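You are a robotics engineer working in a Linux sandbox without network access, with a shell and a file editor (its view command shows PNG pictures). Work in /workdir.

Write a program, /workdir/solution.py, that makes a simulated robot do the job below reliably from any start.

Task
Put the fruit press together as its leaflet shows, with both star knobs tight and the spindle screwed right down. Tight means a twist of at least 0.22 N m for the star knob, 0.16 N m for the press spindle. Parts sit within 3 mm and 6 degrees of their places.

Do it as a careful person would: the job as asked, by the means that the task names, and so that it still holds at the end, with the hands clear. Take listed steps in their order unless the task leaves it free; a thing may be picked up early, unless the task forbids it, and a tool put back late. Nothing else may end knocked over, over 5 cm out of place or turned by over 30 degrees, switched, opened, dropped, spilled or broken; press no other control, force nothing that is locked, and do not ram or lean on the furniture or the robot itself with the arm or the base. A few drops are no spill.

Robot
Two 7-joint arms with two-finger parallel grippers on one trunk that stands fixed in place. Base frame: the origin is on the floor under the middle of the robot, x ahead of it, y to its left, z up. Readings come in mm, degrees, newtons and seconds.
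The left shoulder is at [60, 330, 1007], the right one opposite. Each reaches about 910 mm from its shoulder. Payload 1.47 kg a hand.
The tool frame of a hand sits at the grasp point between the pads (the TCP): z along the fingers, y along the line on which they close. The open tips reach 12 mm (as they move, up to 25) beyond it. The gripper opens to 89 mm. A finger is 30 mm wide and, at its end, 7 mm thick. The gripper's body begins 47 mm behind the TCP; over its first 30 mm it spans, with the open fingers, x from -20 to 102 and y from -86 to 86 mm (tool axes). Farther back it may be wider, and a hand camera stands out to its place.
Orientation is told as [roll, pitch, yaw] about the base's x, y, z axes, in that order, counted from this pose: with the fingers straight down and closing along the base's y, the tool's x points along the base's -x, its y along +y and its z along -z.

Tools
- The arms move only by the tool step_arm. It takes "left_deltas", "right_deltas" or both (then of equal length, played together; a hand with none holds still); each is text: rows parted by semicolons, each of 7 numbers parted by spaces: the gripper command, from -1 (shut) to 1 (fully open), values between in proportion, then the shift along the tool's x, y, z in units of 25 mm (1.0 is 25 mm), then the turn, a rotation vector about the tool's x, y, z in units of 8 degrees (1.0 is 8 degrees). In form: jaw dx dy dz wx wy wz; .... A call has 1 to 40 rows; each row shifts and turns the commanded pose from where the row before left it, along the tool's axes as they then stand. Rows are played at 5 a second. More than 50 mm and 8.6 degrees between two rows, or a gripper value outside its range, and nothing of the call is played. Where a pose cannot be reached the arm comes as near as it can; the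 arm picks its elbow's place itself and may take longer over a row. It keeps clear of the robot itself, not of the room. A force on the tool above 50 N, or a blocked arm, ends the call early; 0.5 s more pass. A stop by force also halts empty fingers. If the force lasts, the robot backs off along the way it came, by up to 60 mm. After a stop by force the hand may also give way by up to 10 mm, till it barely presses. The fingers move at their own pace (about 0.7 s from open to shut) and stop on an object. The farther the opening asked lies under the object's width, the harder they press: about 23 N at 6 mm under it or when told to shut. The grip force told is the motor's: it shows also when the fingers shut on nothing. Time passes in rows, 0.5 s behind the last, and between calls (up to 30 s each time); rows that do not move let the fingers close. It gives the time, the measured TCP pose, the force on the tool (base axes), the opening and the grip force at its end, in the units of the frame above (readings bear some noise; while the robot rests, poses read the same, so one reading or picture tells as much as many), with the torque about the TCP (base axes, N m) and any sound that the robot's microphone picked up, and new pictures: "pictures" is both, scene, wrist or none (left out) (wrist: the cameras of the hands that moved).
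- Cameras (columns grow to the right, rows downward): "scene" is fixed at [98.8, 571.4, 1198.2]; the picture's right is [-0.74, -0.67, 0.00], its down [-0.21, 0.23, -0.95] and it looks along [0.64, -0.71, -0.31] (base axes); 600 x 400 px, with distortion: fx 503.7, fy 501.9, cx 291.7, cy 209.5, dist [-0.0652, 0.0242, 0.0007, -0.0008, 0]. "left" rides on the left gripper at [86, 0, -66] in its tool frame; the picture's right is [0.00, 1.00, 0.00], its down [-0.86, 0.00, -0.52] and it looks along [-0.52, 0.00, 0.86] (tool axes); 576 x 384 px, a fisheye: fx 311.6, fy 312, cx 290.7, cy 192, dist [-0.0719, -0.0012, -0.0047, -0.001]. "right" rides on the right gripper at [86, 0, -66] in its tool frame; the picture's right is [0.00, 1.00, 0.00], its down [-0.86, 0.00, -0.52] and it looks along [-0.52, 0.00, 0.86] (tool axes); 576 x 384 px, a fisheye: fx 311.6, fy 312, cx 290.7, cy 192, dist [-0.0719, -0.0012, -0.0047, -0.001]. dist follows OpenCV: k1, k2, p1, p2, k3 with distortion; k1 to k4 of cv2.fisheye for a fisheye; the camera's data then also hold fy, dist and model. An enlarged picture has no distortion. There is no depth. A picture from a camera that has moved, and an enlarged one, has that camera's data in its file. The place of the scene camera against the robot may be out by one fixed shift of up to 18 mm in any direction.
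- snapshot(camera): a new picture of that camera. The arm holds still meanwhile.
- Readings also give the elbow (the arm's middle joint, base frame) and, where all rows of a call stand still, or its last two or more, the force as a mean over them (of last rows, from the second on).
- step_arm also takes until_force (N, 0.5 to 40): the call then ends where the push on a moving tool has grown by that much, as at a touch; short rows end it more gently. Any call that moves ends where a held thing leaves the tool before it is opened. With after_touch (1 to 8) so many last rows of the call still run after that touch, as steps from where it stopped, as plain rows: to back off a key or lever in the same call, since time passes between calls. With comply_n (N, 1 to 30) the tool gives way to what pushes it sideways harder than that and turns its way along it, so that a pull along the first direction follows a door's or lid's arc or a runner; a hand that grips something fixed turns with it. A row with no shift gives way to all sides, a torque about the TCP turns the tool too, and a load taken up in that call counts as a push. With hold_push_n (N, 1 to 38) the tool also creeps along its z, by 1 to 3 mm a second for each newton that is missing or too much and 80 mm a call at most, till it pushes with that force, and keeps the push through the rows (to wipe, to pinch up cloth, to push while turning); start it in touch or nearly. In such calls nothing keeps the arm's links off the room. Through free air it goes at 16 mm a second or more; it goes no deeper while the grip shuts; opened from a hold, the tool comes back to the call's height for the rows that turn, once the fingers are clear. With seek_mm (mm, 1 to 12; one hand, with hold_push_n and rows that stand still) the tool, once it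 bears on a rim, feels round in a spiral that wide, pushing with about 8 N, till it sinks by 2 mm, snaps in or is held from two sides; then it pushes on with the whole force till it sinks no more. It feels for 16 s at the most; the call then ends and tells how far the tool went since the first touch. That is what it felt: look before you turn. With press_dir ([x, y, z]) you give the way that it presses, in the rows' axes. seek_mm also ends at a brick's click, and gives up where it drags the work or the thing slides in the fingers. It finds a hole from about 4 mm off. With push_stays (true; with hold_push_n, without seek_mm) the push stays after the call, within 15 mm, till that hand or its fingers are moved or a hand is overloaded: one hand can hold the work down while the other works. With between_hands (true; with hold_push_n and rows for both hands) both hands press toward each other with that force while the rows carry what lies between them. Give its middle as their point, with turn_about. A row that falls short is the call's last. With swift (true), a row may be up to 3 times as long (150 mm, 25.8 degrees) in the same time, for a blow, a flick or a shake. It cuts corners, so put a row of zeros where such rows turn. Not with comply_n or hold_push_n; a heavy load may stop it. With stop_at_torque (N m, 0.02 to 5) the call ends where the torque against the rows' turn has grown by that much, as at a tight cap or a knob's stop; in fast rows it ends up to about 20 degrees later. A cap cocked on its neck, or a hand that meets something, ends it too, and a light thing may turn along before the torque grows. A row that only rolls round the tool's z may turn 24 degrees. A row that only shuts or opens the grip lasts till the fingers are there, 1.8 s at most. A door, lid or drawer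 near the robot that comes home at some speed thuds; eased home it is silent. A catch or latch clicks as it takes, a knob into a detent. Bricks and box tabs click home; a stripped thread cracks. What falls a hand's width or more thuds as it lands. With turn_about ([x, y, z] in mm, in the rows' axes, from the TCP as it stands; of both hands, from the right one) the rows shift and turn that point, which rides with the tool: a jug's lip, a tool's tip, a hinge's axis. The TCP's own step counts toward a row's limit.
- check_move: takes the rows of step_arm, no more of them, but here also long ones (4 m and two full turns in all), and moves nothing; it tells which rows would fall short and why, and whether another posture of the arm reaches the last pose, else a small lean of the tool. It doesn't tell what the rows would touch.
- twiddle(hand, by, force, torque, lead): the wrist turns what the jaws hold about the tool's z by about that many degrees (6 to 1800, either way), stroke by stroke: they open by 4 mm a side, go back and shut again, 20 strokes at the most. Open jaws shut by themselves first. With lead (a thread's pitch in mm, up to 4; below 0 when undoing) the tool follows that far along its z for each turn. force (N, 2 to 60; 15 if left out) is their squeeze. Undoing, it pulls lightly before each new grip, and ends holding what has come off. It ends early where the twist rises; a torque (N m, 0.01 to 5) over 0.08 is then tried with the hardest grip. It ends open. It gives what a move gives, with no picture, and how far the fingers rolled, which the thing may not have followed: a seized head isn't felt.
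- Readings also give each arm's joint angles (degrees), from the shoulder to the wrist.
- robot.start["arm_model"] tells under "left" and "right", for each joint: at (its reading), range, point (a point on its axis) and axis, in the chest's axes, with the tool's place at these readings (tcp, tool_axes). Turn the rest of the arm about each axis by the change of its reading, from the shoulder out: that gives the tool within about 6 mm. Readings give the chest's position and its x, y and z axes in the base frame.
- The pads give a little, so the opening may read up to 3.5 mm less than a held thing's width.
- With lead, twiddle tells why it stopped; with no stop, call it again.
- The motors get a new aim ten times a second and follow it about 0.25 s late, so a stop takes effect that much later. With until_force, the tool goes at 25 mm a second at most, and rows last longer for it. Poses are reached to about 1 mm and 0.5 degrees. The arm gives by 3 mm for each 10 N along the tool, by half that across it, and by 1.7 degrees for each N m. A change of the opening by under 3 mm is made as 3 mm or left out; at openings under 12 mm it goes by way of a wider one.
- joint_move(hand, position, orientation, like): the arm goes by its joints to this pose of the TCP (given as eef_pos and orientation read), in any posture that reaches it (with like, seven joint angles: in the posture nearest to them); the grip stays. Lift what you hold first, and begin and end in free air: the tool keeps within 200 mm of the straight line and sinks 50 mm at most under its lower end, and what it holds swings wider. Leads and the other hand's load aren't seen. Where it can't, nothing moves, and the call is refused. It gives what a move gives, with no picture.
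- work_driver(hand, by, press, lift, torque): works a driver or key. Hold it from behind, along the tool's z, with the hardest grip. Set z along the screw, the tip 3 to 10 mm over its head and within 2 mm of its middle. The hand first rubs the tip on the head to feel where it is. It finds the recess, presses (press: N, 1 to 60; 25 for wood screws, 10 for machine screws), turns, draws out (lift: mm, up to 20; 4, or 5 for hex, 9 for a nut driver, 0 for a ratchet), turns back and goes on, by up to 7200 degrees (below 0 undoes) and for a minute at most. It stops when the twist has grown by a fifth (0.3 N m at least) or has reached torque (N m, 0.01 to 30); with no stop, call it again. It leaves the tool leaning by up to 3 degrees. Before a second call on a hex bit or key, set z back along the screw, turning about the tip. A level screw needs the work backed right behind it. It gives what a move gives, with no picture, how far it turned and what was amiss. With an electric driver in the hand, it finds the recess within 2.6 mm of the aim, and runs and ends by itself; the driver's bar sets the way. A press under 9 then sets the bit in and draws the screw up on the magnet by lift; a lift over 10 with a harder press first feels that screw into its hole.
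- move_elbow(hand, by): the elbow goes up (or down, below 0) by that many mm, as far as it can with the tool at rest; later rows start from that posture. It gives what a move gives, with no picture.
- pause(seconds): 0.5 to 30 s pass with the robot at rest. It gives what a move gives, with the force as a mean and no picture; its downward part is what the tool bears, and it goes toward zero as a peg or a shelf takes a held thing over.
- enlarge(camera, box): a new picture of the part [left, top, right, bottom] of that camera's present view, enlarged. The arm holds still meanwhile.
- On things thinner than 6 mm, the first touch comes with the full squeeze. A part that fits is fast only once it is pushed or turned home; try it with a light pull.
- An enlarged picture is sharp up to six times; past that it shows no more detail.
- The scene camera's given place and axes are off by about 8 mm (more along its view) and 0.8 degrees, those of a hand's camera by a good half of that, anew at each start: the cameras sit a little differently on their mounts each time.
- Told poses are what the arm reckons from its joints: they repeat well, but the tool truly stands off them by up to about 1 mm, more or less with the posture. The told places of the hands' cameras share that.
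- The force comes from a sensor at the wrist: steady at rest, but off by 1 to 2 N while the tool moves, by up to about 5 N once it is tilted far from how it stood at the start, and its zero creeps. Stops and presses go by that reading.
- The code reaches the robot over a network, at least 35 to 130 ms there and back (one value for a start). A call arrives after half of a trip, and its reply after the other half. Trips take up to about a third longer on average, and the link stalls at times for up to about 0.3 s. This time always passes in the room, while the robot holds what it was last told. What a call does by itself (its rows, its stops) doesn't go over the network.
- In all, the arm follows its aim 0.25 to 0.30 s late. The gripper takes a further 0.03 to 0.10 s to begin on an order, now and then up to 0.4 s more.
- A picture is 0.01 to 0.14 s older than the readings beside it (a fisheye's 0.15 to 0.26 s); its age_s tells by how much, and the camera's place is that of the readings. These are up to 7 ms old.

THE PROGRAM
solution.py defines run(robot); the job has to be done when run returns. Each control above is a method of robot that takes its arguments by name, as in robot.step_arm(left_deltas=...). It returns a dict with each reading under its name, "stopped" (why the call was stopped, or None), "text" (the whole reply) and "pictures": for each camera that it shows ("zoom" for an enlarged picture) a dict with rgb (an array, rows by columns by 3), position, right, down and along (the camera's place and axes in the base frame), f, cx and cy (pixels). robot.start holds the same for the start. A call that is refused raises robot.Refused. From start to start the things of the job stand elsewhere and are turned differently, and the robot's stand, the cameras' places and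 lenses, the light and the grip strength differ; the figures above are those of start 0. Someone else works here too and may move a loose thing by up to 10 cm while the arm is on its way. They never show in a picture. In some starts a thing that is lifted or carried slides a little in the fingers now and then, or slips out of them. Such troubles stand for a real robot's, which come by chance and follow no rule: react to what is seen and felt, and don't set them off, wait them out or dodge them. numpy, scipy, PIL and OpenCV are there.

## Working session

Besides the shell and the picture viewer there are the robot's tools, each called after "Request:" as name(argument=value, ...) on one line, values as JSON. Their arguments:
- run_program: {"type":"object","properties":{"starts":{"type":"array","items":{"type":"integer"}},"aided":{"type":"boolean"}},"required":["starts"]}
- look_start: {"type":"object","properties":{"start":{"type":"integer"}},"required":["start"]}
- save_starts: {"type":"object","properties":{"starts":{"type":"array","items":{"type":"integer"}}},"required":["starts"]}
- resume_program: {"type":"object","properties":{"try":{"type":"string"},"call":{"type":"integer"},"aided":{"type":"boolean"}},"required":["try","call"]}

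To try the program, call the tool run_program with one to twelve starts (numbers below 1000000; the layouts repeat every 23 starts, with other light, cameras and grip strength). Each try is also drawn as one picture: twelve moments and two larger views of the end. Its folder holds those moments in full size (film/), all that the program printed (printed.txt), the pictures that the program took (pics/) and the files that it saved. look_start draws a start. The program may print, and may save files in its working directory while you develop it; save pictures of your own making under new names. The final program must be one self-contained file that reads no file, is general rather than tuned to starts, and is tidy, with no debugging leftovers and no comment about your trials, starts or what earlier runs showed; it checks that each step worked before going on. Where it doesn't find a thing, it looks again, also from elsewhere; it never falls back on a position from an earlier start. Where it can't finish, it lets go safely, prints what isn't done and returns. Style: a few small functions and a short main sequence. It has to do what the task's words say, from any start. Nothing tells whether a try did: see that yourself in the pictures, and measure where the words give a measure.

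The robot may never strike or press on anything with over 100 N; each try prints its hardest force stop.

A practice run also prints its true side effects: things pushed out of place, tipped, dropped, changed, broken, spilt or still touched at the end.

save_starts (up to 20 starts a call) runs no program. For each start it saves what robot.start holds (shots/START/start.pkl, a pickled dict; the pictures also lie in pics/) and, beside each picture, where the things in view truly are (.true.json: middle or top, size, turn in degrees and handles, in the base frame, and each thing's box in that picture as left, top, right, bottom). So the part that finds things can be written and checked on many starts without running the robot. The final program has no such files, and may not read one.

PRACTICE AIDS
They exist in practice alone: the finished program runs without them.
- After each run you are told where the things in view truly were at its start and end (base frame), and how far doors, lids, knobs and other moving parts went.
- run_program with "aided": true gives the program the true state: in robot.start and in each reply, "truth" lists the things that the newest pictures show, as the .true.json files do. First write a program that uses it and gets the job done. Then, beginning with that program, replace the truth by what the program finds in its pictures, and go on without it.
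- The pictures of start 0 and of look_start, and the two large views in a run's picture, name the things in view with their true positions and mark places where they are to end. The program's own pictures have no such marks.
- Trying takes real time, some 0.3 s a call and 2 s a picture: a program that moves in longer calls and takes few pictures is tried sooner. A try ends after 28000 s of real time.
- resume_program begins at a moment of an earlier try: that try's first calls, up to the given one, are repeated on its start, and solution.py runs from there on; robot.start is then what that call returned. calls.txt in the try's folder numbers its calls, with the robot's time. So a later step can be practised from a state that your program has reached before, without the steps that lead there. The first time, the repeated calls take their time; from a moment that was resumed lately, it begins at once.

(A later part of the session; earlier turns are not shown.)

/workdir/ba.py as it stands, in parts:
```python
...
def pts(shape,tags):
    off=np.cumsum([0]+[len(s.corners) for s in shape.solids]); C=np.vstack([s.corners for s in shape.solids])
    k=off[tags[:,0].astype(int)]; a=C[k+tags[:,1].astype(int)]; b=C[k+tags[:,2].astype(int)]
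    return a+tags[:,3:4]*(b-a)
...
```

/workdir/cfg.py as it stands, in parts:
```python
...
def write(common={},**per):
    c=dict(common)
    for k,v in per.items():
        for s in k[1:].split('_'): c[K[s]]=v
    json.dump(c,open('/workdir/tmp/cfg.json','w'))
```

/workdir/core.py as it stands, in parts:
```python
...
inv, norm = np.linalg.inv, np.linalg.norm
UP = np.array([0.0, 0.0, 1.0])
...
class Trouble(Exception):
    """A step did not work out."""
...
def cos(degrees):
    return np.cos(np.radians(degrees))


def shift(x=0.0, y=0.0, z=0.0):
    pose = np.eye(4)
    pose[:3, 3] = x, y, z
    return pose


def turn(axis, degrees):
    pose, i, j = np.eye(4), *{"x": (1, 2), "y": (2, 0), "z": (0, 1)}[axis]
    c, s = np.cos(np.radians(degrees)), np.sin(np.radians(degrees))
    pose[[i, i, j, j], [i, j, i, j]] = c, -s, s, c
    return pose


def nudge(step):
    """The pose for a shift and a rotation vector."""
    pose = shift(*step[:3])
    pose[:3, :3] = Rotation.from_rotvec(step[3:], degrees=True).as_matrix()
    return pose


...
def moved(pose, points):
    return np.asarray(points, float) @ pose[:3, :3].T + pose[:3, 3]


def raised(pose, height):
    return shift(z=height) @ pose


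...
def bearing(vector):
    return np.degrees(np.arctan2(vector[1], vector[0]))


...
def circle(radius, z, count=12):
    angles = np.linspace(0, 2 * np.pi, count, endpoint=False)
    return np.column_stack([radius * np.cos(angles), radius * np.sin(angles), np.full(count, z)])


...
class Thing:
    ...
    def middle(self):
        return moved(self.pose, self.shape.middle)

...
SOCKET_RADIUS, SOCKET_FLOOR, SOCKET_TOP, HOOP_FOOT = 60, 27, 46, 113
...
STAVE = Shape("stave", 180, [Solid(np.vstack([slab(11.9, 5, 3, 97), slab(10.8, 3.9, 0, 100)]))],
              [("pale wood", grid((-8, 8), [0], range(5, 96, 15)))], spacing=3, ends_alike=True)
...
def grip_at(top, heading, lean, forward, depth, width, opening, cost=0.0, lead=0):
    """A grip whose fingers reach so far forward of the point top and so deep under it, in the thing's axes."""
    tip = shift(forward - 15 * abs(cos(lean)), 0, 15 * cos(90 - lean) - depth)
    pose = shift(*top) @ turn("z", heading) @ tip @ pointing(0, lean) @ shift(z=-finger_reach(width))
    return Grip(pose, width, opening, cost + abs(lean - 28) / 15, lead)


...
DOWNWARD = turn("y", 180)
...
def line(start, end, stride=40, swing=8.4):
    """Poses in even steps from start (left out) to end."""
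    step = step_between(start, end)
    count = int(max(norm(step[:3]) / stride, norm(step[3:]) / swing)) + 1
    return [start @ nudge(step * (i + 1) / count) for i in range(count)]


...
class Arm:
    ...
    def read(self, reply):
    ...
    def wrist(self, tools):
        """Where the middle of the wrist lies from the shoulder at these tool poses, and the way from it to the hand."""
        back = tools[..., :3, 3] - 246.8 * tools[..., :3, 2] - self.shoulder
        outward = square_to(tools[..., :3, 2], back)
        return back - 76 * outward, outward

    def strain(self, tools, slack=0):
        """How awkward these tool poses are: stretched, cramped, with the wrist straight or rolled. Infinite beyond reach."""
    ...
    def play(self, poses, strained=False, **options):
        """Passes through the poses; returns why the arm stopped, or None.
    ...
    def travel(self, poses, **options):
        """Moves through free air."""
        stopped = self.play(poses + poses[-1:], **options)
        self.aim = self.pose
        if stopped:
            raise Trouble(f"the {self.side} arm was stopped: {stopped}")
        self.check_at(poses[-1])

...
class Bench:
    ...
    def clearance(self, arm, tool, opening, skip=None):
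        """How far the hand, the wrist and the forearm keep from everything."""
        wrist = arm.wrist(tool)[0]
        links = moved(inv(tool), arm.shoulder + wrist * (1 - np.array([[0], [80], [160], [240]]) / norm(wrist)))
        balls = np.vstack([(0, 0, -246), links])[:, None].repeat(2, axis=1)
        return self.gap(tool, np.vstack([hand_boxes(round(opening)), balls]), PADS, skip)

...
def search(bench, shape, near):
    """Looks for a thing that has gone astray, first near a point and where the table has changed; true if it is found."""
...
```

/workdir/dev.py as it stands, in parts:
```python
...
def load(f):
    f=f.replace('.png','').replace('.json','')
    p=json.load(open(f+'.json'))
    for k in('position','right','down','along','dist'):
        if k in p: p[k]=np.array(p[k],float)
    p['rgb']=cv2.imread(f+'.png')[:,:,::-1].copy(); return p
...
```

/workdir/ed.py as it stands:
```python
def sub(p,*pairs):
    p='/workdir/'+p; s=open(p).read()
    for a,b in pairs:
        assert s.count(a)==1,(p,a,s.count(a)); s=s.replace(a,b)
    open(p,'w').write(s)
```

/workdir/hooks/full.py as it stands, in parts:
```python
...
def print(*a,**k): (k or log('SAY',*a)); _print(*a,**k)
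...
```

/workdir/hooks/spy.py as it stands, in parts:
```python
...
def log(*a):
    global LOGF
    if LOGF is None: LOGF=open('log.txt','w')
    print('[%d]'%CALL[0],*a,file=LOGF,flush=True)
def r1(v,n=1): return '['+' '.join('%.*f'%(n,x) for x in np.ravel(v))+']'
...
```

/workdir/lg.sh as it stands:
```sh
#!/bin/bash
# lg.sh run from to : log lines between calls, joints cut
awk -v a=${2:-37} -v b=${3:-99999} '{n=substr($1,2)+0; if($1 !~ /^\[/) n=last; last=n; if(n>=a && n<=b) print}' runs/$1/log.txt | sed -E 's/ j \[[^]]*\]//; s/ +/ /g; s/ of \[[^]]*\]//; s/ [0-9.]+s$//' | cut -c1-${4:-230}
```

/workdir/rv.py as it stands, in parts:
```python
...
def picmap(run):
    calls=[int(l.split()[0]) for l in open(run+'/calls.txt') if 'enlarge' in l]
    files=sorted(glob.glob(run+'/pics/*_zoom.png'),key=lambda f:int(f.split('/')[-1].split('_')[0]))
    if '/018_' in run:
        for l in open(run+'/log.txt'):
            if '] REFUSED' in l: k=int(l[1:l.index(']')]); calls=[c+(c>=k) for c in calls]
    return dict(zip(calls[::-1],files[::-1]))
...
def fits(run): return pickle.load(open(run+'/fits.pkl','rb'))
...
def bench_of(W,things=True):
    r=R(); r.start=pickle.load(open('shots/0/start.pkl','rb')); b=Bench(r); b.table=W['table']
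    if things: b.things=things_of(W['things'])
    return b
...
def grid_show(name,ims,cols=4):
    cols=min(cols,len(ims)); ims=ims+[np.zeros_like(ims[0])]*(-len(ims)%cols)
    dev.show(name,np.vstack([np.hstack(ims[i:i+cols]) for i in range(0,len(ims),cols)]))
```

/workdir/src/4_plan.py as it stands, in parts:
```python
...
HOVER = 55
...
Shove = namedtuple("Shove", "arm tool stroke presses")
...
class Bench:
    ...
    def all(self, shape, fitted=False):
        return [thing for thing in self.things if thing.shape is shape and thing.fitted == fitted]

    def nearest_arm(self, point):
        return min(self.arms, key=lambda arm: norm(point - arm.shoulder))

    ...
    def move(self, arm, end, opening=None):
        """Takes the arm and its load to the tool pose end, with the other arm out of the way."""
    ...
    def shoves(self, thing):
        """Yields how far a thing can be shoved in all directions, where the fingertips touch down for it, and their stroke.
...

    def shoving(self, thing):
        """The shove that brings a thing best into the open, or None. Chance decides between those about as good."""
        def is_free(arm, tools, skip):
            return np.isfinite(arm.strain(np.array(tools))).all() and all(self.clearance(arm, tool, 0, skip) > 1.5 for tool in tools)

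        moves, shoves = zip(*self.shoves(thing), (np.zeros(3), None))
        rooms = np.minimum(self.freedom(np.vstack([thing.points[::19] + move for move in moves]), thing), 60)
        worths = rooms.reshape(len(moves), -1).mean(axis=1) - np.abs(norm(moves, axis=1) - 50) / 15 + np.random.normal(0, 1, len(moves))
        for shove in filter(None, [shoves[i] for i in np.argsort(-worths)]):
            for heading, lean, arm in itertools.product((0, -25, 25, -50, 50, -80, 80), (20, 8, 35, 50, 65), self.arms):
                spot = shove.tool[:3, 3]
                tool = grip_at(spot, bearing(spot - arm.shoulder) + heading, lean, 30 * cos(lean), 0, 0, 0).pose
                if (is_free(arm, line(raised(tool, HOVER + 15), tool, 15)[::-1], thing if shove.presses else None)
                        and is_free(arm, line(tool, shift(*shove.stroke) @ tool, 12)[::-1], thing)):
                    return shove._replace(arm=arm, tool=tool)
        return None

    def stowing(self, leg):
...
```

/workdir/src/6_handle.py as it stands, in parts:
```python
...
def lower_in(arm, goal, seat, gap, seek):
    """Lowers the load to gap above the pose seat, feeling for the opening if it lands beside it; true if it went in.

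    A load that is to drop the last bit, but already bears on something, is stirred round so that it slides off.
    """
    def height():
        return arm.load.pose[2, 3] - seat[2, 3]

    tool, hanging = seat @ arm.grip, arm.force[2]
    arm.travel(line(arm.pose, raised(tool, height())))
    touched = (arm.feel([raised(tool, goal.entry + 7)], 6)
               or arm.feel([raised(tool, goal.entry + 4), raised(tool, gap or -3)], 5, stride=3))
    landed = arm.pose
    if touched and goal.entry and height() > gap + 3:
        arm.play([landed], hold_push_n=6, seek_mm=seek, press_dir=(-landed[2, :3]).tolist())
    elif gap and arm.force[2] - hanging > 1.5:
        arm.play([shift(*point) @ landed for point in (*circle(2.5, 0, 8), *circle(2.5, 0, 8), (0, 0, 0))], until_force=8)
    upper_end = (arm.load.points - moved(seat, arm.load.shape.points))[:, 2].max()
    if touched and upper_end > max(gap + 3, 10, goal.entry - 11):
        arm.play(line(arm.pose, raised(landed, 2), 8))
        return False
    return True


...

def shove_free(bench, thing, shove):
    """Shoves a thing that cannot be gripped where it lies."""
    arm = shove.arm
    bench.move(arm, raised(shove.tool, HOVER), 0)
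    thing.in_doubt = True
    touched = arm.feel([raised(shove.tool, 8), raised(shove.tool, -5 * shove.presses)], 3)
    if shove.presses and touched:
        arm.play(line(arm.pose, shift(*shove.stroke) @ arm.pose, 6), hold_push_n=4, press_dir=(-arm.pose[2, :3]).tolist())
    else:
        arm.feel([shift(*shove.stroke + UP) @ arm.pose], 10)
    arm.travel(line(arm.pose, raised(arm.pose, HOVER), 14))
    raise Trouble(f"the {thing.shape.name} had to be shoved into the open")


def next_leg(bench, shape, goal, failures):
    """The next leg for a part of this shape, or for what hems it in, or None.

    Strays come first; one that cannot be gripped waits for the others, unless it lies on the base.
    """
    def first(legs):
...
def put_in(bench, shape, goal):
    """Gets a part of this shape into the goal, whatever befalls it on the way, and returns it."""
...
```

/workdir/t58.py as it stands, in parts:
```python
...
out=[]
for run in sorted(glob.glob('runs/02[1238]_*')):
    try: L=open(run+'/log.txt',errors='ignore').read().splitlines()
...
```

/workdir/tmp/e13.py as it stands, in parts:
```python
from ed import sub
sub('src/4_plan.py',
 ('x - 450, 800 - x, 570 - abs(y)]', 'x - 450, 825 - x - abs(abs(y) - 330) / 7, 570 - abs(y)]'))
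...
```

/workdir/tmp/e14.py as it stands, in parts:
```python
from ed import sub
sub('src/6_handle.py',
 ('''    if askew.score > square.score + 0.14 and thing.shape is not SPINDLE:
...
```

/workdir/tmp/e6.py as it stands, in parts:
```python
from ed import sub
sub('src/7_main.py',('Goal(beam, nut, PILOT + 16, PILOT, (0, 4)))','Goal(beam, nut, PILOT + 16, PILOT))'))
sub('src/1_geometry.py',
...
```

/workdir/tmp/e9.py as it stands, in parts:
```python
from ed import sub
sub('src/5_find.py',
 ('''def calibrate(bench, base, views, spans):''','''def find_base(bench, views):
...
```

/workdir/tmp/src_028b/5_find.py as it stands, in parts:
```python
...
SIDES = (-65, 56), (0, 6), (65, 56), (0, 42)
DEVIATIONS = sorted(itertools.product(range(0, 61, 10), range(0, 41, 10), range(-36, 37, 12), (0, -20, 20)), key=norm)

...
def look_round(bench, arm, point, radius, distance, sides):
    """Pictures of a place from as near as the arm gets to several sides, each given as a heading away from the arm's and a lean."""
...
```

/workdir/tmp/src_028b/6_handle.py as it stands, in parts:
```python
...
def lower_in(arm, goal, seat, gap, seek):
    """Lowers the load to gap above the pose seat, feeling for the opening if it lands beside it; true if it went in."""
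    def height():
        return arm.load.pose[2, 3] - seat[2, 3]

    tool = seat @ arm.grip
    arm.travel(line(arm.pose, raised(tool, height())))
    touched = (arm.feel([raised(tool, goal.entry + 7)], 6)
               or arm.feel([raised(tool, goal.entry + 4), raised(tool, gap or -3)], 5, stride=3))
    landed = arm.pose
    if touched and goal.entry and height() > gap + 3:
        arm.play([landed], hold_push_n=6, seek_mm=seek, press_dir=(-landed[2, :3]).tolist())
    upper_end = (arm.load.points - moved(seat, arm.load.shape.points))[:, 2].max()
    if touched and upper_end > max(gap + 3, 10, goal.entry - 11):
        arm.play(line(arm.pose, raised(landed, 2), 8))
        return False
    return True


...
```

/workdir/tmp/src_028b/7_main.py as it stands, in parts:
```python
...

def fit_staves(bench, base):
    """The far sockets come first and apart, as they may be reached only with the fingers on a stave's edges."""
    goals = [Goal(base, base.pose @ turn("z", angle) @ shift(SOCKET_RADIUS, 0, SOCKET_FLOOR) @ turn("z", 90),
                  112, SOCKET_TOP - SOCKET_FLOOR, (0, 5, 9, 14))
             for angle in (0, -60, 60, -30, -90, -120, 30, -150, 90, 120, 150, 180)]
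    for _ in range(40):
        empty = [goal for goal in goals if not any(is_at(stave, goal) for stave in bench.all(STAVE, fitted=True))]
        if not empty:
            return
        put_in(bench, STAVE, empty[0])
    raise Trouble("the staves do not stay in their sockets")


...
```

```bash
cd /workdir; grep -a -c "leant" runs/02[1-8]_*/log.txt | grep -v ":0"; grep -a -h -o -E "the (left|right) [a-z ]+ (leant|struck|hit|bumped|rubbed)[a-z ]*" runs/02[1-8]_*/log.txt | sort | uniq -c; cat > t61.py <<'E'
from rv import *
W=pickle.load(open('runs/028_start59/state_537.pkl','rb')); b=bench_of(W); arm=b.arms[0]
import re
for l in open('runs/028_start59/log.txt',errors='ignore'):
    if l.startswith(('[539] r','[540] r','[579] r')):
        g=re.findall(r'\[([^]]*)\]',l); pos=np.array(g[1].split(),float); ori=np.array(g[2].split(),float); j=np.array(re.search(r' j \[([^]]*)\]',l).group(1).split(),float)
        tool=shift(*pos); tool[:3,:3]=Rotation.from_euler('xyz',ori,degrees=True).as_matrix(); tool=tool@DOWNWARD
        w=arm.shoulder+arm.wrist(tool)[0]
        pose=arm.chest; pts=[]
        for point,axis,angle in zip(arm.model['point'],arm.model['axis'],j-arm.model['at']):
            pts.append(moved(pose,point)); pose=pose@shift(*point)@nudge(np.r_[0,0,0,np.multiply(angle,axis)])@inv(shift(*point))
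        print(j,'model wrist',w.round(),'joints',np.round(pts[3:]).tolist(),'clear',b.clearance(arm,tool,0,[t for t in b.things if t.middle[0]>840 and t.shape is STAVE][0]))
        for t in b.things:
            d=[cdist(t.points,[p]).min() for p in pts[4:]]
            if min(d)<130: print('  ',t.shape.name,np.round(d))
E
export OMP_NUM_THREADS=1 OPENBLAS_NUM_THREADS=1; python t61.py
```

```text
runs/028_start59/log.txt:5
      5 the right forearm leant on something
```

```bash
cd /workdir; grep -a -E "^\[(539|540|579)\]" runs/028_start59/log.txt | cut -c1-200; sed -i "s/l.startswith(('\[539\] r','\[540\] r','\[579\] r'))/re.match(r'\\\\[(539|540|579)\\\\] +r ',l)/" t61.py; export OMP_NUM_THREADS=1 OPENBLAS_NUM_THREADS=1; python t61.py
```

```text
[539]     r t1246 8 {'until_force': 3} [862.0 -147.2 775.3] [0.3 50.2 -141.6] F [-0.3 0.7 1.3] T [-0.05 0.00 -0.08] w 0.0 j [-16 80 46 62 -28 10 -31] the right forearm leant on something, up to 7 N st
[540]     r t1248 7 {'hold_push_n': 4} [852.5 -179.5 777.0] [0.7 50.9 -141.0] F [-0.4 0.4 0.6] T [-0.05 0.01 -0.07] w 0.0 j [-22 78 48 68 -29 8 -34] the right forearm leant on something, up to 18 N
[579]     r t1350 5 {'until_force': 10} [858.4 -163.7 770.7] [0.0 50.0 -145.0] F [-0.8 -0.4 2.1] T [-0.04 0.10 -0.02] w 0.0 j [-18 80 46 64 -38 8 -20] the right forearm leant on something, up to 5 N
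[-16.  80.  46.  62. -28.  10. -31.] model wrist [ 652. -238.  895.] joints [[354.0, -375.0, 1022.0], [654.0, -262.0, 880.0], [654.0, -262.0, 880.0], [770.0, -222.0, 866.0]] clear 4.985342065809974
   base [114. 114.  66.]
   stave [208. 208. 129.]
   stave [177. 177. 112.]
   spindle [ 64.  64. 137.]
   spindle stand [109. 109. 156.]
   stave [159. 159. 111.]
   stave [158. 158. 128.]
[-22.  78.  48.  68. -29.   8. -34.] model wrist [ 642. -267.  898.] joints [[347.0, -404.0, 1034.0], [646.0, -293.0, 886.0], [646.0, -293.0, 886.0], [763.0, -256.0, 875.0]] clear 12.049511751067598
   base [144. 144.  92.]
   spindle [ 65.  65. 125.]
   spindle stand [109. 109. 143.]
[-18.  80.  46.  64. -38.   8. -20.] model wrist [ 644. -246.  890.] joints [[352.0, -385.0, 1022.0], [650.0, -275.0, 873.0], [650.0, -275.0, 873.0], [764.0, -228.0, 864.0]] clear 5.668520298529188
   base [125. 125.  66.]
   stave [190. 190. 116.]
   spindle [ 55.  55. 128.]
   spindle stand [ 99.  99. 148.]
   stave [172. 172. 115.]
```

```bash
cd /workdir; ls hooks 2>/dev/null; cat hooks/full.py 2>/dev/null | head -60 || true; cat build.py | head -20; cat cfg.py
```

```text
collect.py
drop.py
full.py
knobexp.py
knobtest.py
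spy.py
survey.py
def tooldesc(arm,t): return '(%.0f %.0f %.0f) lean%.0f h%.0f %s'%(*t[:3,3],angle_between(t[:3,2],-UP),bearing(t[:3,2]),'' if t[2,0]>=0 else 'CAMLOW')
def desc(p):
    g=p.grip
    return '%s %s g%d w%d take %s c%.1f | put %s c%.1f gap%d %s'%(p.take.thing.shape.name,p.arm.side[0],([x is g for x in GRIPS[p.take.thing.shape]]+[True]).index(True),g.width,tooldesc(p.arm,p.take.pose@g.pose),p.take.cost%40,tooldesc(p.arm,p.put.pose@g.pose),p.put.cost,p.put.gap,'' if p.goal.host else 'STATION up%.0f'%abs(p.goal.pose[2,2]))
_take=take
def take(bench,leg):
    save(bench); log('TAKE',desc(leg)); return _take(bench,leg)
_print=print
def print(*a,**k): (k or log('SAY',*a)); _print(*a,**k)
_put_in=put_in
def put_in(bench,shape,goal):
    for t in bench.all(shape,True):
        if norm(t.pose[:2,3]-goal.pose[:2,3])<5: return t
    log('PUT_IN',shape.name,r1(goal.pose[:3,3]),'real %.0f'%(time.time()-T0))
    t=_put_in(bench,shape,goal); save(bench); log('DONE',shape.name); return t
_fit2=fit
def fit(views,thing,spans,others=(),frame=None):
    m=_fit2(views,thing,spans,others,frame); tr=getattr(views[0].arm.robot,'truth',None)
    if tr and len(views)==1:
        c=moved(m.pose,thing.shape.middle); n=[t for t in tr if thing.shape.name.split()[-1] in t['name']]
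        if n:
            t=min(n,key=lambda t:norm(c-t['centre'])); log('      truth-fit',r1(t['centre']-c),'tilt',t['tilt'],'vs %.1f'%angle_between(m.pose[:3,2],UP),'yaw %.1f'%wrapped(t['yaw']-bearing(m.pose[:,0]),180))
    return m
_tw=Arm.twist
def twist(s,axis):
    v=_tw(s,axis); log('      twist %.3f'%v); return v
Arm.twist=twist
T0=time.time()
def restore(robot,path):
    W=pickle.load(open(path,'rb')); s0=pickle.load(open('/workdir/shots/0/start.pkl','rb')); W0=pickle.load(open(os.path.join(os.path.dirname(path),'world.pkl'),'rb'))
    robot.start=dict(robot.start,arm_model=s0['arm_model'],pictures={k:W0['arms'][k]['lens'] for k in('left','right')})
    bench=Bench(robot); bench.table=W['table']; CALL[0]=W['call']
    for n,p,f in W['things']: t=Thing(SHAPES[n],p); t.fitted=f; bench.things.append(t)
    for a in bench.arms:
        a.mount=W['arms'][a.side]['mount']; a.opening=W['arms'][a.side]['opening']
        if a.side==W['active']: bench.active=a
    return bench
_run=run; _gb=get_bearings; _Bench=Bench; CFG={}
def run(robot):
    global Bench,get_bearings
    robot=Spy(robot); cfg=json.load(open('/workdir/tmp/cfg.json')) if os.path.exists('/workdir/tmp/cfg.json') else {}
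    bench=restore(robot,cfg['state']) if robot.start['time']>0 else _Bench(robot)
    Bench=lambda r:bench
    def gb(b):
        if not b.things: _gb(b)
        log(inventory(b)); log('table',b.table,[r1(step_between(np.eye(4),a.mount),2) for a in b.arms]); save(b,'world.pkl')
    get_bearings=gb
    key=['%d,%d'%tuple(t['centre'][:2]) for t in robot.start.get('truth',[]) if 'hoop' in t['name']]
    CFG.update(cfg); CFG.update(cfg.get(key[0] if key else '',{})); CFG['bench']=bench
    STEPS[:]=[s for s in STEPS if s[0] not in CFG.get('skip',[])]
    try: _run(robot)
    except Exception as e: log(traceback.format_exc()); _print('FAIL',repr(e))
    import resource; save(bench); log('END real %.0f'%(time.time()-T0),'rss',resource.getrusage(0).ru_maxrss>>10,'cpu %.0f'%time.process_time())
# record searches
SEARCHES=[]; TRUTHS=[]
def recs(views): return [(v.call,v.arm.side,v.tool,v.width,v.arm.mount) for v in views]
def stray_truth(bench,shape,truths):
    c={tuple(t['centre']):t for t in truths if shape.name.split()[-1] in t['name'] and all(norm(o.middle-t['centre'])>7 for o in bench.things if o.shape is shape)}
    return list(c.values())
_picture=Arm.picture
import sys,glob
src=''.join(open(f).read() for f in sorted(glob.glob('/workdir/src/*.py')))
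open('/workdir/core.py','w').write(src)
for h in sys.argv[1:]:
    src+='\n\n'+open(f'/workdir/hooks/{h}.py').read()
open('/workdir/solution.py','w').write(src)
import json
K=json.load(open('/workdir/tmp/keys.json'))
def write(common={},**per):
    c=dict(common)
    for k,v in per.items():
        for s in k[1:].split('_'): c[K[s]]=v
    json.dump(c,open('/workdir/tmp/cfg.json','w'))
```

```bash
cd /workdir; python - <<'E'
from cfg import write
write(dict(state='/workdir/runs/028_start48/state_224.pkl',skip=['staves','sleeves','crossbeam','star knobs','spindle']))
E
python build.py spy full drop; sed -n 224,226p runs/028_start48/calls.txt
```

```text
224 449.9 s enlarge
225 457.8 s step_arm
226 459.0 s joint_move
```

Request:
resume_program(try="028_start48", call=224, aided=true)

```text
start 48: the program ran to its end; ended at 573 s after 58 calls; force stops 0; side effects: none; picture: runs/029_start48/film.png
truly, at the start (base frame, mm): basket stave middle [634.0, 300.0, 796.0], turned -90.0 degrees; basket stave middle [634.0, 262.0, 796.0], turned -90.0 degrees; basket stave middle [634.0, 224.0, 796.0], turned -90.0 degrees; basket stave middle [634.0, 186.0, 796.0], turned -90.0 degrees; basket stave middle [634.0, 148.0, 796.0], turned -90.0 degrees; basket stave middle [634.0, 110.0, 796.0], turned -90.0 degrees; basket stave middle [706.0, 300.0, 796.0], turned -90.0 degrees; basket stave middle [706.0, 262.0, 796.0], turned -90.0 degrees; basket stave middle [706.0, 224.0, 796.0], turned -90.0 degrees; basket stave middle [706.0, 186.0, 796.0], turned -90.0 degrees; basket stave middle [706.0, 148.0, 796.0], turned -90.0 degrees; basket stave middle [706.0, 110.0, 796.0], turned -90.0 degrees; basket hoop middle [786.0, -358.0, 749.0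], turned 160.0 degrees; pressing plate middle [884.0, 251.0, 782.0], turned -135.0 degrees; press crossbeam middle [545.0, -54.0, 754.0], turned -98.0 degrees; spacer sleeve middle [523.0, 122.0, 770.0], turned 20.0 degrees
truly, at the end (base frame, mm): basket stave middle [665.0, -101.0, 817.0], turned -89.0 degrees; basket stave middle [672.0, -130.0, 817.0], turned 120.0 degrees; basket stave middle [695.0, -153.0, 817.0], turned 150.0 degrees; basket stave middle [725.0, -161.0, 817.0], turned 180.0 degrees; basket stave middle [777.0, -131.0, 817.0], turned -120.0 degrees; basket stave middle [755.0, -153.0, 817.0], turned -150.0 degrees; basket stave middle [725.0, -40.0, 817.0], turned -1.0 degrees; basket stave middle [695.0, -48.0, 817.0], turned 30.0 degrees; basket stave middle [673.0, -70.0, 817.0], turned -120.0 degrees; basket stave middle [774.0, -72.0, 817.0], turned -60.0 degrees; basket stave middle [755.0, -48.0, 817.0], turned -30.0 degrees; basket stave middle [785.0, -100.0, 817.0], turned -90.0 degrees; basket hoop middle [725.0, -100.0, 862.0], turned 171.0 degrees; pressing plate middle [727.0, -102.0, 828.0], turned -164.0 degrees; press crossbeam middle [545.0, -54.0, 754.0], turned -98.0 degrees; spacer sleeve middle [523.0, 122.0, 770.0], turned 20.0 degrees
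Trying again, as the hoop hangs askew
```

```bash
cd /workdir; ./lg.sh 029_start48 237 285 175 | grep -v -E "planned|joint_move"
```

```text
[237] r t487 22 [766.1 -148.0 938.4] [-0.1 35.2 -135.1] F [0.0 0.5 -1.7] T [-0.09 -0.05 -0.03] w 15.2
[238] fit hoop pics 238 1 at [726.1 -98.8 905.7] step [0.8 -0.1 -0.3 0.3 0.0 0.4] score 0.95 share 0.73
[238] truth-fit [-0.2 -0.1 -1.0] tilt 1 vs 0.7 yaw -50.8
[239] fit base pics 239 1 at [725.2 -99.7 741.2] step [-0.3 0.6 0.0 0.0 0.0 0.0] score 0.87 share 0.41
[240] r t488 2 [765.6 -148.4 939.3] [0.6 34.6 -134.2] F [0.1 0.2 -1.5] T [-0.07 -0.02 0.00] w 15.2
[241] r t490 4 {'until_force': 6} [765.0 -147.8 908.2] [0.6 34.6 -134.2] F [0.4 0.2 -1.2] T [-0.08 0.03 0.02] w 15.2
[242] r t491 4 {'until_force': 5} [766.6 -148.9 898.4] [0.7 35.5 -134.2] F [0.9 0.2 1.4] T [0.08 -0.01 0.02] w 15.2
[243] r t495 17 {'until_force': 8} [766.5 -148.8 897.4] [0.7 35.3 -134.1] F [0.6 0.4 0.7] T [0.10 -0.04 0.01] w 15.2
[244] r t496 1 [766.4 -148.8 896.3] [0.6 34.8 -134.2] F [0.5 0.2 -0.1] T [-0.01 0.09 0.02] w 31.7
[245] r t498 6 [765.8 -149.0 951.3] [0.8 35.0 -134.2] F [0.4 0.4 -0.2] T [-0.03 0.06 0.00] w 31.7
[246] fit hoop pics 246 1 at [726.4 -99.6 859.5] step [0.9 0.6 5.2 0.3 -0.3 0.0] score 0.53 share 0.85
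[246] truth-fit [-1.4 -0.3 1.3] tilt 6 vs 0.4 yaw -51.3
[246] fit hoop pics 246 1 at [727.0 -99.4 862.3] step [0.7 0.5 8.0 2.7 -5.4 0.0] score 0.85 share 0.85
[246] truth-fit [-1.2 -0.2 -1.5] tilt 6 vs 6.0 yaw -51.4
[246] SAY Trying again, as the hoop hangs askew
[246] TAKE hoop l g7 w16 take (700 -42 896) lean51 h16 c2.2 | put (702 -42 897) lean45 h15 c4.1 gap9 
[247] r t505 15 [620.2 -540.3 1080.7] [-0.3 24.9 -179.9] F [0.6 0.4 0.2] T [-0.05 0.11 -0.02] w 31.7
[248] r t506 1 [620.3 -540.2 1081.5] [-0.3 24.9 -179.9] F [0.4 0.3 0.0] T [-0.04 0.07 -0.03] w 31.7
[249] l t510 17 [698.3 -43.5 950.8] [-1.8 50.7 -166.1] F [0.7 -0.4 -0.9] T [0.07 -0.08 0.08] w 32.0
[250] fit hoop pics 250 1 at [726.3 -99.8 862.3] step [-0.7 -0.4 0.0 -0.0 -0.0 0.0] score 0.76 share 0.79
[250] truth-fit [-0.5 0.2 -1.5] tilt 6 vs 6.0 yaw -21.2
[251] l t512 4 [700.2 -41.1 936.1] [-1.8 50.8 -166.1] F [1.0 -0.1 -0.4] T [0.04 0.01 0.06] w 32.0
[252] l t515 7 {'until_force': 6} [699.7 -43.5 895.7] [-2.1 51.1 -166.4] F [1.0 -0.3 -0.9] T [0.07 -0.04 0.09] w 32.0
[253] l t516 1 [699.7 -43.4 895.7] [-2.2 51.1 -166.4] F [1.1 -0.2 -0.9] T [0.10 -0.01 0.09] w 14.9
[254] l t518 5 [699.8 -42.9 920.5] [-2.4 51.1 -166.6] F [1.0 -0.2 -2.3] T [0.15 0.00 0.06] w 14.5
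[255] l t519 2 [702.2 -41.3 937.1] [0.6 45.2 -164.4] F [0.9 -0.4 -2.4] T [0.15 -0.02 0.07] w 14.5
[256] fit hoop pics 256 1 at [725.0 -100.6 904.6] step [-0.7 0.2 -0.4 -0.3 0.1 -0.0] score 0.89 share 0.65
[256] truth-fit [0.1 -0.5 -1.8] tilt 0 vs 0.7 yaw -22.0
[257] fit base pics 257 1 at [725.8 -100.2 741.2] step [0.3 0.1 0.0 0.0 0.0 -0.1] score 0.87 share 0.45
[258] l t520 2 [702.3 -41.6 936.9] [-0.3 45.0 -164.6] F [0.6 -0.3 -2.0] T [0.15 0.00 0.06] w 14.5
[259] l t522 4 {'until_force': 6} [703.0 -41.1 908.7] [-0.6 45.0 -165.3] F [0.8 -0.3 -2.4] T [0.16 -0.01 0.05] w 14.5
[260] l t524 5 {'until_force': 5} [702.8 -41.1 896.8] [-0.3 45.2 -164.8] F [1.0 -0.4 -0.5] T [0.10 -0.02 0.05] w 14.5
[261] l t528 17 {'until_force': 8} [703.5 -40.8 896.8] [-0.5 45.1 -164.9] F [0.8 -0.2 -2.4] T [0.15 -0.01 0.06] w 14.5
[262] l t529 1 [702.9 -41.4 896.7] [-0.4 45.1 -164.8] F [0.7 -0.4 -1.1] T [0.08 -0.08 0.07] w 32.0
[263] l t531 6 [703.5 -41.0 951.8] [-0.4 45.1 -164.8] F [0.7 -0.2 -0.9] T [0.04 -0.06 0.05] w 32.0
[264] fit hoop pics 264 1 at [728.6 -99.3 856.4] step [3.1 0.9 2.2 0.0 0.0 -0.0] score 0.78 share 0.81
[264] truth-fit [-0.6 0.3 -2.7] tilt 0 vs 0.0 yaw -21.3
[264] fit hoop pics 264 1 at [728.6 -99.3 856.5] step [3.1 1.0 2.3 0.1 0.1 0.0] score 0.81 share 0.81
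[264] truth-fit [-0.6 0.3 -2.8] tilt 0 vs 0.1 yaw -21.3
[264] DONE hoop
[264] PUT_IN pressing plate [725.5 -100.3 787.2] real 647
[264] TAKE pressing plate l g4 w32 take (874 251 825) lean30 h1 c9.8 | put (717 -95 871) lean30 h-30 c1.1 gap0 
[265] l t536 13 [873.9 251.8 879.2] [0.2 30.0 -178.4] F [0.6 0.1 -0.9] T [0.00 -0.02 0.01] w 47.9
[266] fit pressing plate pics 266 1 at [885.0 251.6 741.2] step [0.4 0.3 0.0 0.0 0.0 0.0] score 0.81 share 0.91
[266] truth-fit [-1.0 -0.6 -1.2] tilt 0 vs 0.0 yaw 43.8
[267] l t538 4 [874.7 250.7 865.9] [0.2 30.1 -178.9] F [0.6 -0.3 -0.5] T [0.06 0.01 0.03] w 47.9
[268] l t540 7 {'until_force': 6} [874.5 251.5 824.8] [-0.2 29.8 -179.1] F [0.3 -0.3 -0.6] T [0.04 -0.02 0.03] w 47.9
[269] l t541 1 [874.5 251.2 824.8] [-0.3 29.8 -179.2] F [0.8 -0.7 -0.7] T [0.06 0.02 0.02] w 31.7
[270] l t543 5 [874.9 251.2 849.9] [-0.2 29.8 -179.1] F [0.5 -0.3 -2.4] T [0.06 0.00 0.03] w 31.7
[271] l t552 30 [715.9 -95.7 975.0] [-0.5 29.8 150.3] F [0.8 -0.1 -2.2] T [0.00 0.05 0.00] w 31.7
[272] fit pressing plate pics 272 1 at [725.1 -100.5 891.6] step [0.0 0.0 -0.2 -0.2 -0.0 -0.1] score 0.87 share 0.88
[272] truth-fit [-1.1 0.7 -0.6] tilt 0 vs 0.2 yaw 44.5
[273] fit base pics 273 1 at [725.6 -100.9 741.2] step [0.2 -0.6 0.0 0.0 0.0 -0.1] score 0.80 share 0.57
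[274] l t553 2 [716.8 -94.4 974.7] [0.2 30.0 150.1] F [0.8 -0.3 -2.3] T [0.02 0.03 -0.01] w 31.7
[275] l t554 2 {'until_force': 6} [716.2 -96.9 962.3] [-0.3 30.0 149.8] F [0.4 -0.2 -2.2] T [0.02 0.00 0.00] w 31.7
[276] l t557 33 {'until_force': 5} [716.6 -95.8 942.7] [-0.5 29.5 150.3] F [1.1 -0.3 -2.6] T [0.00 -0.07 0.03] w 31.7 stopped in row 10 (left hand): the force on the tool chan
[277] l t563 1 {'hold_push_n': 6, 'seek_mm': 4} [721.3 -97.1 935.0] [2.2 28.1 152.9] F [2.5 -1.1 -1.2] T [-0.13 -0.02 0.01] w 31.7 the left tool went since the first touch: [4
[278] l t564 1 [721.3 -97.2 935.2] [2.2 28.1 152.9] F [0.9 -0.3 -0.8] T [0.02 0.03 -0.01] w 47.9
[279] l t566 6 [720.6 -97.6 990.3] [2.2 28.1 152.9] F [0.6 -0.3 -1.0] T [0.00 -0.01 0.01] w 47.9
[280] fit pressing plate pics 280 1 at [727.5 -102.6 787.4] step [2.3 -2.3 0.2 -0.0 0.4 0.0] score 0.79 share 0.93
[280] truth-fit [-0.8 0.6 -1.4] tilt 0 vs 0.4 yaw 45.7
[280] fit pressing plate pics 280 1 at [727.6 -102.7 787.7] step [1.9 -2.3 0.4 -0.2 -0.2 0.0] score 0.75 share 0.94
[280] truth-fit [-0.4 0.5 -1.7] tilt 0 vs 0.3 yaw 45.7
[280] DONE pressing plate
[281] l t571 18 [620.9 540.2 1082.6] [-0.2 25.3 179.7] F [1.1 0.0 -0.6] T [0.01 0.07 0.01] w 47.9
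[282] l t572 1 [619.7 540.2 1081.7] [-0.1 24.9 -179.9] F [0.7 -0.5 -0.6] T [0.09 0.03 0.05] w 47.9
[282] END real 718 rss 155 cpu 20
```

```bash
cd /workdir; cat > t62.py <<'E'
from rv import *
import sys
run='runs/'+sys.argv[1]; ims=[]
for c in map(int,sys.argv[2].split(',')):
    ims.append(cv2.resize(dev.load(picmap(run)[c])['rgb'],(600,600),interpolation=cv2.INTER_CUBIC))
grid_show('f',ims,2)
E
python t62.py 029_start48 246,250,264,280; ./lg.sh 028_start48 113 143 190 | grep -E "TAKE|truth-fit|force" | head -24
```

```text
[113] truth-fit [-0.6 -0.7 -3.2] tilt 0 vs 0.1 yaw -0.5
[113] TAKE stave r g27 w10 take (635 209 854) lean40 h90 c9.6 | put (683 -145 875) lean40 h-30 c1.6 gap0 
[115] truth-fit [-0.3 0.3 -1.2] tilt 0 vs 0.0 yaw 0.1
[117] r t240 7 {'until_force': 6} [634.8 209.3 854.2] [0.4 40.1 -89.5] F [0.4 0.4 -0.2] T [0.00 0.07 0.02] w 17.2
[121] truth-fit [0.4 0.5 -1.8] tilt 0 vs 0.1 yaw 0.0
[124] r t256 11 {'until_force': 6} [682.8 -144.8 900.9] [-0.1 39.9 150.3] F [0.1 0.1 -0.1] T [0.00 0.02 -0.02] w 9.9
[125] r t259 10 {'until_force': 5} [683.5 -145.2 875.3] [0.6 39.8 150.2] F [-0.8 -0.1 3.1] T [-0.09 0.07 -0.06] w 9.9
[128] truth-fit [-0.7 -0.4 -3.8] tilt 0 vs 0.1 yaw -0.4
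[128] TAKE stave r g39 w24 take (697 186 864) lean45 h-0 c8.6 | put (769 -75 899) lean45 h30 c6.8 gap14 
[130] truth-fit [-0.1 0.3 -1.2] tilt 0 vs 0.0 yaw -0.2
[132] r t273 7 {'until_force': 6} [695.6 185.9 863.7] [-0.2 44.8 -179.7] F [0.2 0.6 0.1] T [-0.05 0.06 -0.07] w 29.0
[136] truth-fit [-0.4 0.4 -1.9] tilt 1 vs 0.3 yaw 0.1
[139] r t288 13 {'until_force': 6} [770.0 -75.0 910.6] [0.1 45.0 -149.6] F [0.3 0.1 -0.4] T [0.01 0.04 -0.02] w 24.1
[140] r t289 5 {'until_force': 5} [768.3 -75.4 899.5] [0.1 45.0 -149.6] F [0.3 0.2 -0.3] T [0.00 0.05 -0.01] w 24.1
[143] truth-fit [-2.6 -2.0 -4.1] tilt 5 vs 1.2 yaw -0.2
[143] TAKE stave l g18 w10 take (635 249 854) lean30 h90 c9.6 | put (667 -120 875) lean30 h-60 c1.2 gap0 
```

View /workdir/tmp/f.png

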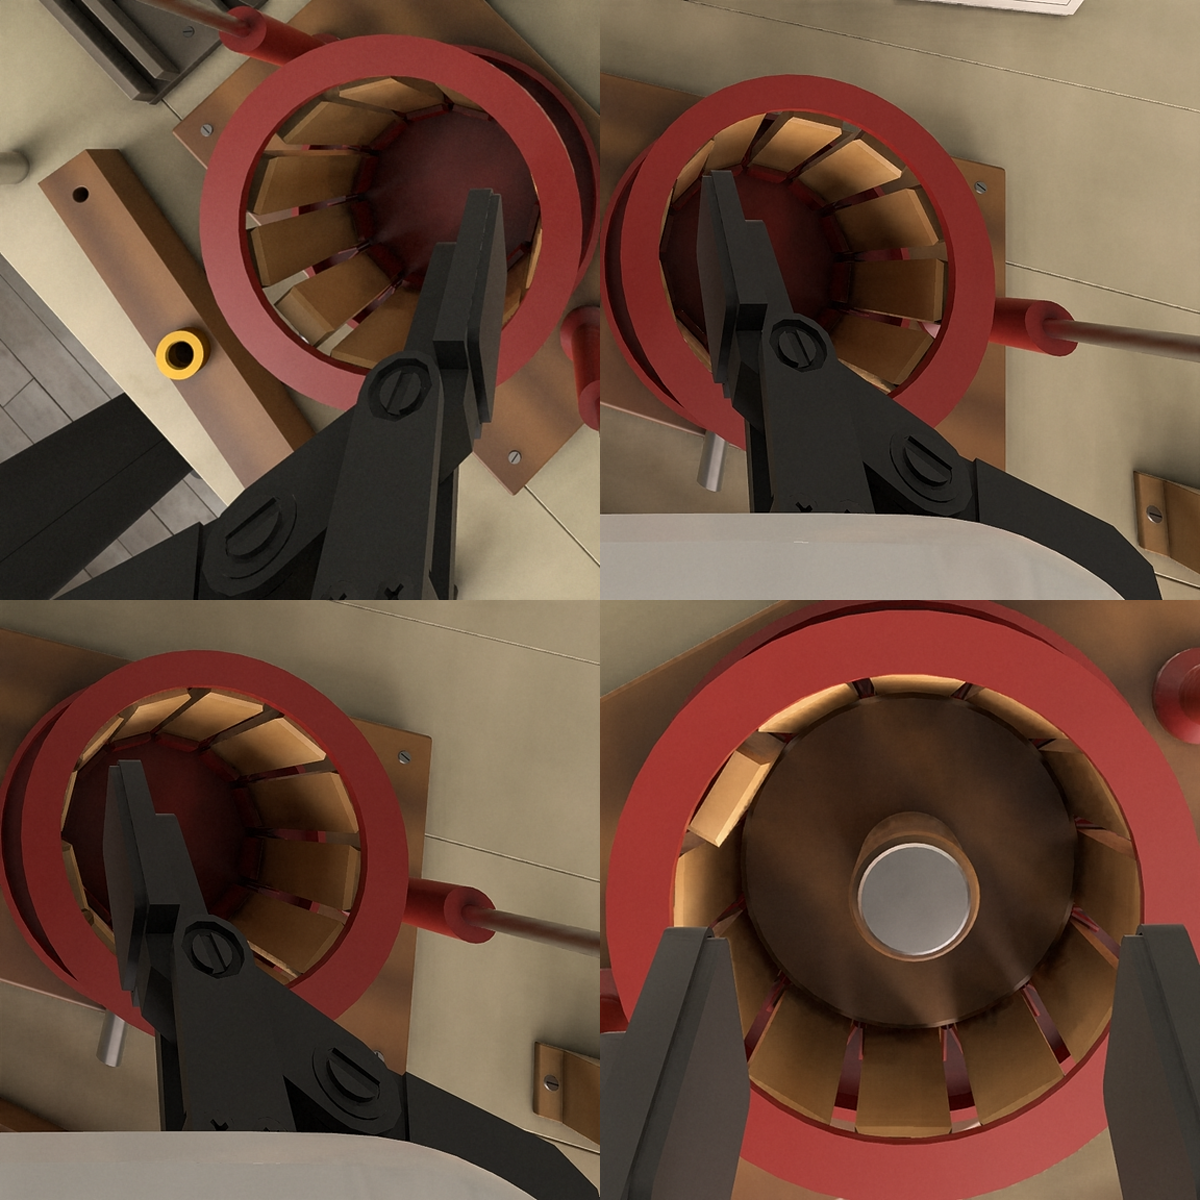

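```bash
cd /workdir; cat > t63.py <<'E'
from rv import *
import re,collections
rows=[]
for run in sorted(glob.glob('runs/02[1238]_*')):
    try: L=open(run+'/log.txt',errors='ignore').read().splitlines(); F=fits(run)
    except Exception: continue
    take=None
    for i,l in enumerate(L):
        if 'TAKE stave' in l: take=l
        if 'DONE stave' in l and 'truth-fit' in L[i-1] and take:
            c=int(l[1:l.index(']')]); tilt=int(re.search(r'tilt (\d+)',L[i-1]).group(1)); tf=np.array(re.search(r'truth-fit \[([^]]*)\]',L[i-1]).group(1).split(),float)
            f=[f for f in F if len(f['views'])==1 and f['views'][0][0]==c]
            if not f: continue
            f=f[0]; a,b=f['after'],f['before']; top=(moved(a,(0,0,100))-moved(b,(0,0,100)))
            rows.append((run[5:],c,re.search(r'gap\d+',take).group(0),re.search(r'w\d+',take).group(0),tilt,(moved(a,(0,0,50))+tf-moved(b,(0,0,50)))[:2].round(1),top.round(1),f['score']))
print(collections.Counter((r[2],r[3],r[4]) for r in rows))
for r in rows:
    if r[4]>=2: print(r)
print(np.percentile([norm(r[6][:2]) for r in rows if r[4]<2],[50,90,99,100]))
pickle.dump(rows,open('tmp/stave_rows.pkl','wb'))
E
export OMP_NUM_THREADS=1 OPENBLAS_NUM_THREADS=1; python t63.py | sed 's/array//g'
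```

```text
Counter({('gap0', 'w10', 0): 250, ('gap0', 'w24', 0): 69, ('gap14', 'w24', 0): 62, ('gap9', 'w10', 0): 33, ('gap0', 'w10', 180): 3, ('gap5', 'w24', 0): 1, ('gap14', 'w24', 5): 1})
('022_start58', 169, 'gap0', 'w10', 180, ([-1.8,  0.3]), ([-1. ,  0.7,  2.7]), 1.0)
('023_start28', 280, 'gap0', 'w10', 180, ([-1.3,  0.6]), ([0.3, 0.1, 1.8]), 0.9713112412999346)
('028_start48', 143, 'gap14', 'w24', 5, ([2.7, 1. ]), ([6.3, 3.5, 2.8]), 0.9542231177867189)
('028_start59', 537, 'gap0', 'w10', 180, ([-0.1, -0.6]), ([ 0.1, -0.4,  2.7]), 0.9931972789115646)
[0.67 1.2  1.71 2.22]
```

```bash
cd /workdir; cat > tmp/e15.py <<'E'
from ed import sub
sub('src/4_plan.py',
 ('''    def shoving(self, thing):
        """The shove that brings a thing best into the open, or None. Chance decides between those about as good."""
        def is_free(arm, tools, skip):
            return np.isfinite(arm.strain(np.array(tools))).all() and all(self.clearance(arm, tool, 0, skip) > 1.5 for tool in tools)

        moves''','''    def reaching(self, thing, shove):
        """The shove with an arm and a tool pose that have room for it, or None."""
        def is_free(arm, tools, skip):
            return np.isfinite(arm.strain(np.array(tools))).all() and all(self.clearance(arm, tool, 0, skip) > 1.5 for tool in tools)

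        spot = shove.tool[:3, 3]
        for heading, lean, arm in itertools.product((0, -25, 25, -50, 50, -80, 80), (20, 8, 35, 50, 65), self.arms):
            tool = grip_at(spot, bearing(spot - arm.shoulder) + heading, lean, 30 * cos(lean), 0, 0, 0).pose
            if (is_free(arm, line(raised(tool, HOVER + 15), tool, 15)[::-1], thing if shove.presses else None)
                    and is_free(arm, line(tool, shift(*shove.stroke) @ tool, 12)[::-1], thing)):
                return shove._replace(arm=arm, tool=tool)
        return None

    def shoving(self, thing):
        """The shove that brings a thing best into the open, or None. Chance decides between those about as good."""
        moves'''),
 ('''        for shove in filter(None, [shoves[i] for i in np.argsort(-worths)]):
            for heading, lean, arm in itertools.product((0, -25, 25, -50, 50, -80, 80), (20, 8, 35, 50, 65), self.arms):
                spot = shove.tool[:3, 3]
                tool = grip_at(spot, bearing(spot - arm.shoulder) + heading, lean, 30 * cos(lean), 0, 0, 0).pose
                if (is_free(arm, line(raised(tool, HOVER + 15), tool, 15)[::-1], thing if shove.presses else None)
                        and is_free(arm, line(tool, shift(*shove.stroke) @ tool, 12)[::-1], thing)):
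                    return shove._replace(arm=arm, tool=tool)
        return None
''','''        return next(filter(None, (self.reaching(thing, shoves[i]) for i in np.argsort(-worths) if shoves[i])), None)
'''))
sub('src/6_handle.py',
 ('''    tool, hanging = seat @ arm.grip, arm.force[2]
''','''    tool = seat @ arm.grip
'''),
 ('''    elif gap and arm.force[2] - hanging > 1.5:
        arm.play([shift(*point) @ landed for point in (*circle(2.5, 0, 8), *circle(2.5, 0, 8), (0, 0, 0))], until_force=8)
''',''),
 ('''true if it went in.

    A load that is to drop the last bit, but already bears on something, is stirred round so that it slides off.
    """
''','''true if it went in."""
'''),
 ('''def shove_free(bench, thing, shove):
    """Shoves a thing that cannot be gripped where it lies."""
    arm = shove.arm
    bench.move(arm, raised(shove.tool, HOVER), 0)
    thing.in_doubt = True
    touched''','''def make_shove(bench, shove):
    """Pushes a thing along with the shut fingertips, or draws it along under them."""
    arm = shove.arm
    bench.move(arm, raised(shove.tool, HOVER), 0)
    touched'''),
 ('''    arm.travel(line(arm.pose, raised(arm.pose, HOVER), 14))
    raise Trouble(f"the {thing.shape.name} had to be shoved into the open")
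''','''    arm.travel(line(arm.pose, raised(arm.pose, HOVER), 14))


def shove_free(bench, thing, shove):
    """Shoves a thing that cannot be gripped where it lies."""
    thing.in_doubt = True
    make_shove(bench, shove)
    raise Trouble(f"the {thing.shape.name} had to be shoved into the open")
'''))
sub('src/7_main.py',
 ('''def fit_staves(bench, base):''','''def staves_stand(bench, base):
    """Looks at the ring of staves; true if all stand upright. One that leans in its socket is drawn back by its top."""
    centre = moved(base.pose, (0, 0, HOOP_FOOT))
    views = look_round(bench, bench.nearest_arm(centre), centre, 110, 270, RING_SIDES)
    for stave in bench.all(STAVE, fitted=True):
        foot = shift(*stave.middle - 40 * UP) @ turn("z", bearing(stave.pose[:, 0]))
        match, top = fit(views, stave, (1, 1, 1, 7, 3, 3), bench.things, foot), stave.middle + 50 * UP
        aside = (moved(match.pose @ inv(stave.pose), top) - top) * (1, 1, 0)
        if match.score > 0.6 and norm(aside) > 4.5 and (shove := bench.reaching(stave, Shove(None, shift(*top + aside), -aside, True))):
            print("Setting a leaning stave upright")
            make_shove(bench, shove)
            return False
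    return True


def fit_staves(bench, base):'''),
 ('''        if not empty:
            return
        put_in(bench, STAVE, empty[0])
''','''        if empty:
            put_in(bench, STAVE, empty[0])
        elif staves_stand(bench, base):
            return
'''))
sub('src/5_find.py',
 ('DEVIATIONS =','RING_SIDES = (-50, 35), (0, 15), (50, 35)\nDEVIATIONS ='))
E
PYTHONPATH=. python tmp/e15.py; grep -n "shove" hooks/*.py | cut -c1-200; cat >> hooks/full.py <<'E'
_fit3=fit
def fit(views,thing,spans,others=(),frame=None):
    m=_fit3(views,thing,spans,others,frame)
    if thing.shape is STAVE and tuple(spans)==(1,1,1,7,3,3):
        top=thing.middle+50*UP; log('RING',r1(top[:2]),r1(moved(m.pose@inv(thing.pose),top)-top),'%.2f %.2f'%(m.score,m.share))
    return m
E
python - <<'E'
from cfg import write
write(dict(state='/workdir/runs/028_start48/state_224.pkl',skip=['sleeves','crossbeam','star knobs','spindle']))
E
python build.py spy full drop;  export OMP_NUM_THREADS=1 OPENBLAS_NUM_THREADS=1; cp tmp/cfg.json tmp/cfg_keep.json; echo '{}' > tmp/cfg.json; timeout 500 python smoke.py 3 0.03 2>&1 | tail -5 | cut -c1-160; cp tmp/cfg_keep.json tmp/cfg.json
```

```text
hooks/full.py:85:_shove=shove_free
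hooks/full.py:86:def shove_free(bench,thing,shove):
hooks/full.py:87:    log('DRAG','press' if shove.presses else 'push',thing.shape.name,'from',r1(thing.middle),'by',r1(shove.stroke),shove.arm.side,tooldesc(shove.arm,shove.tool)); _shove(bench,thing,s
Trying again, as the stave slipped out of the fingers
Trying again, as the spindle slipped out of the fingers
smoke end: calls 478 robot time 1011
```

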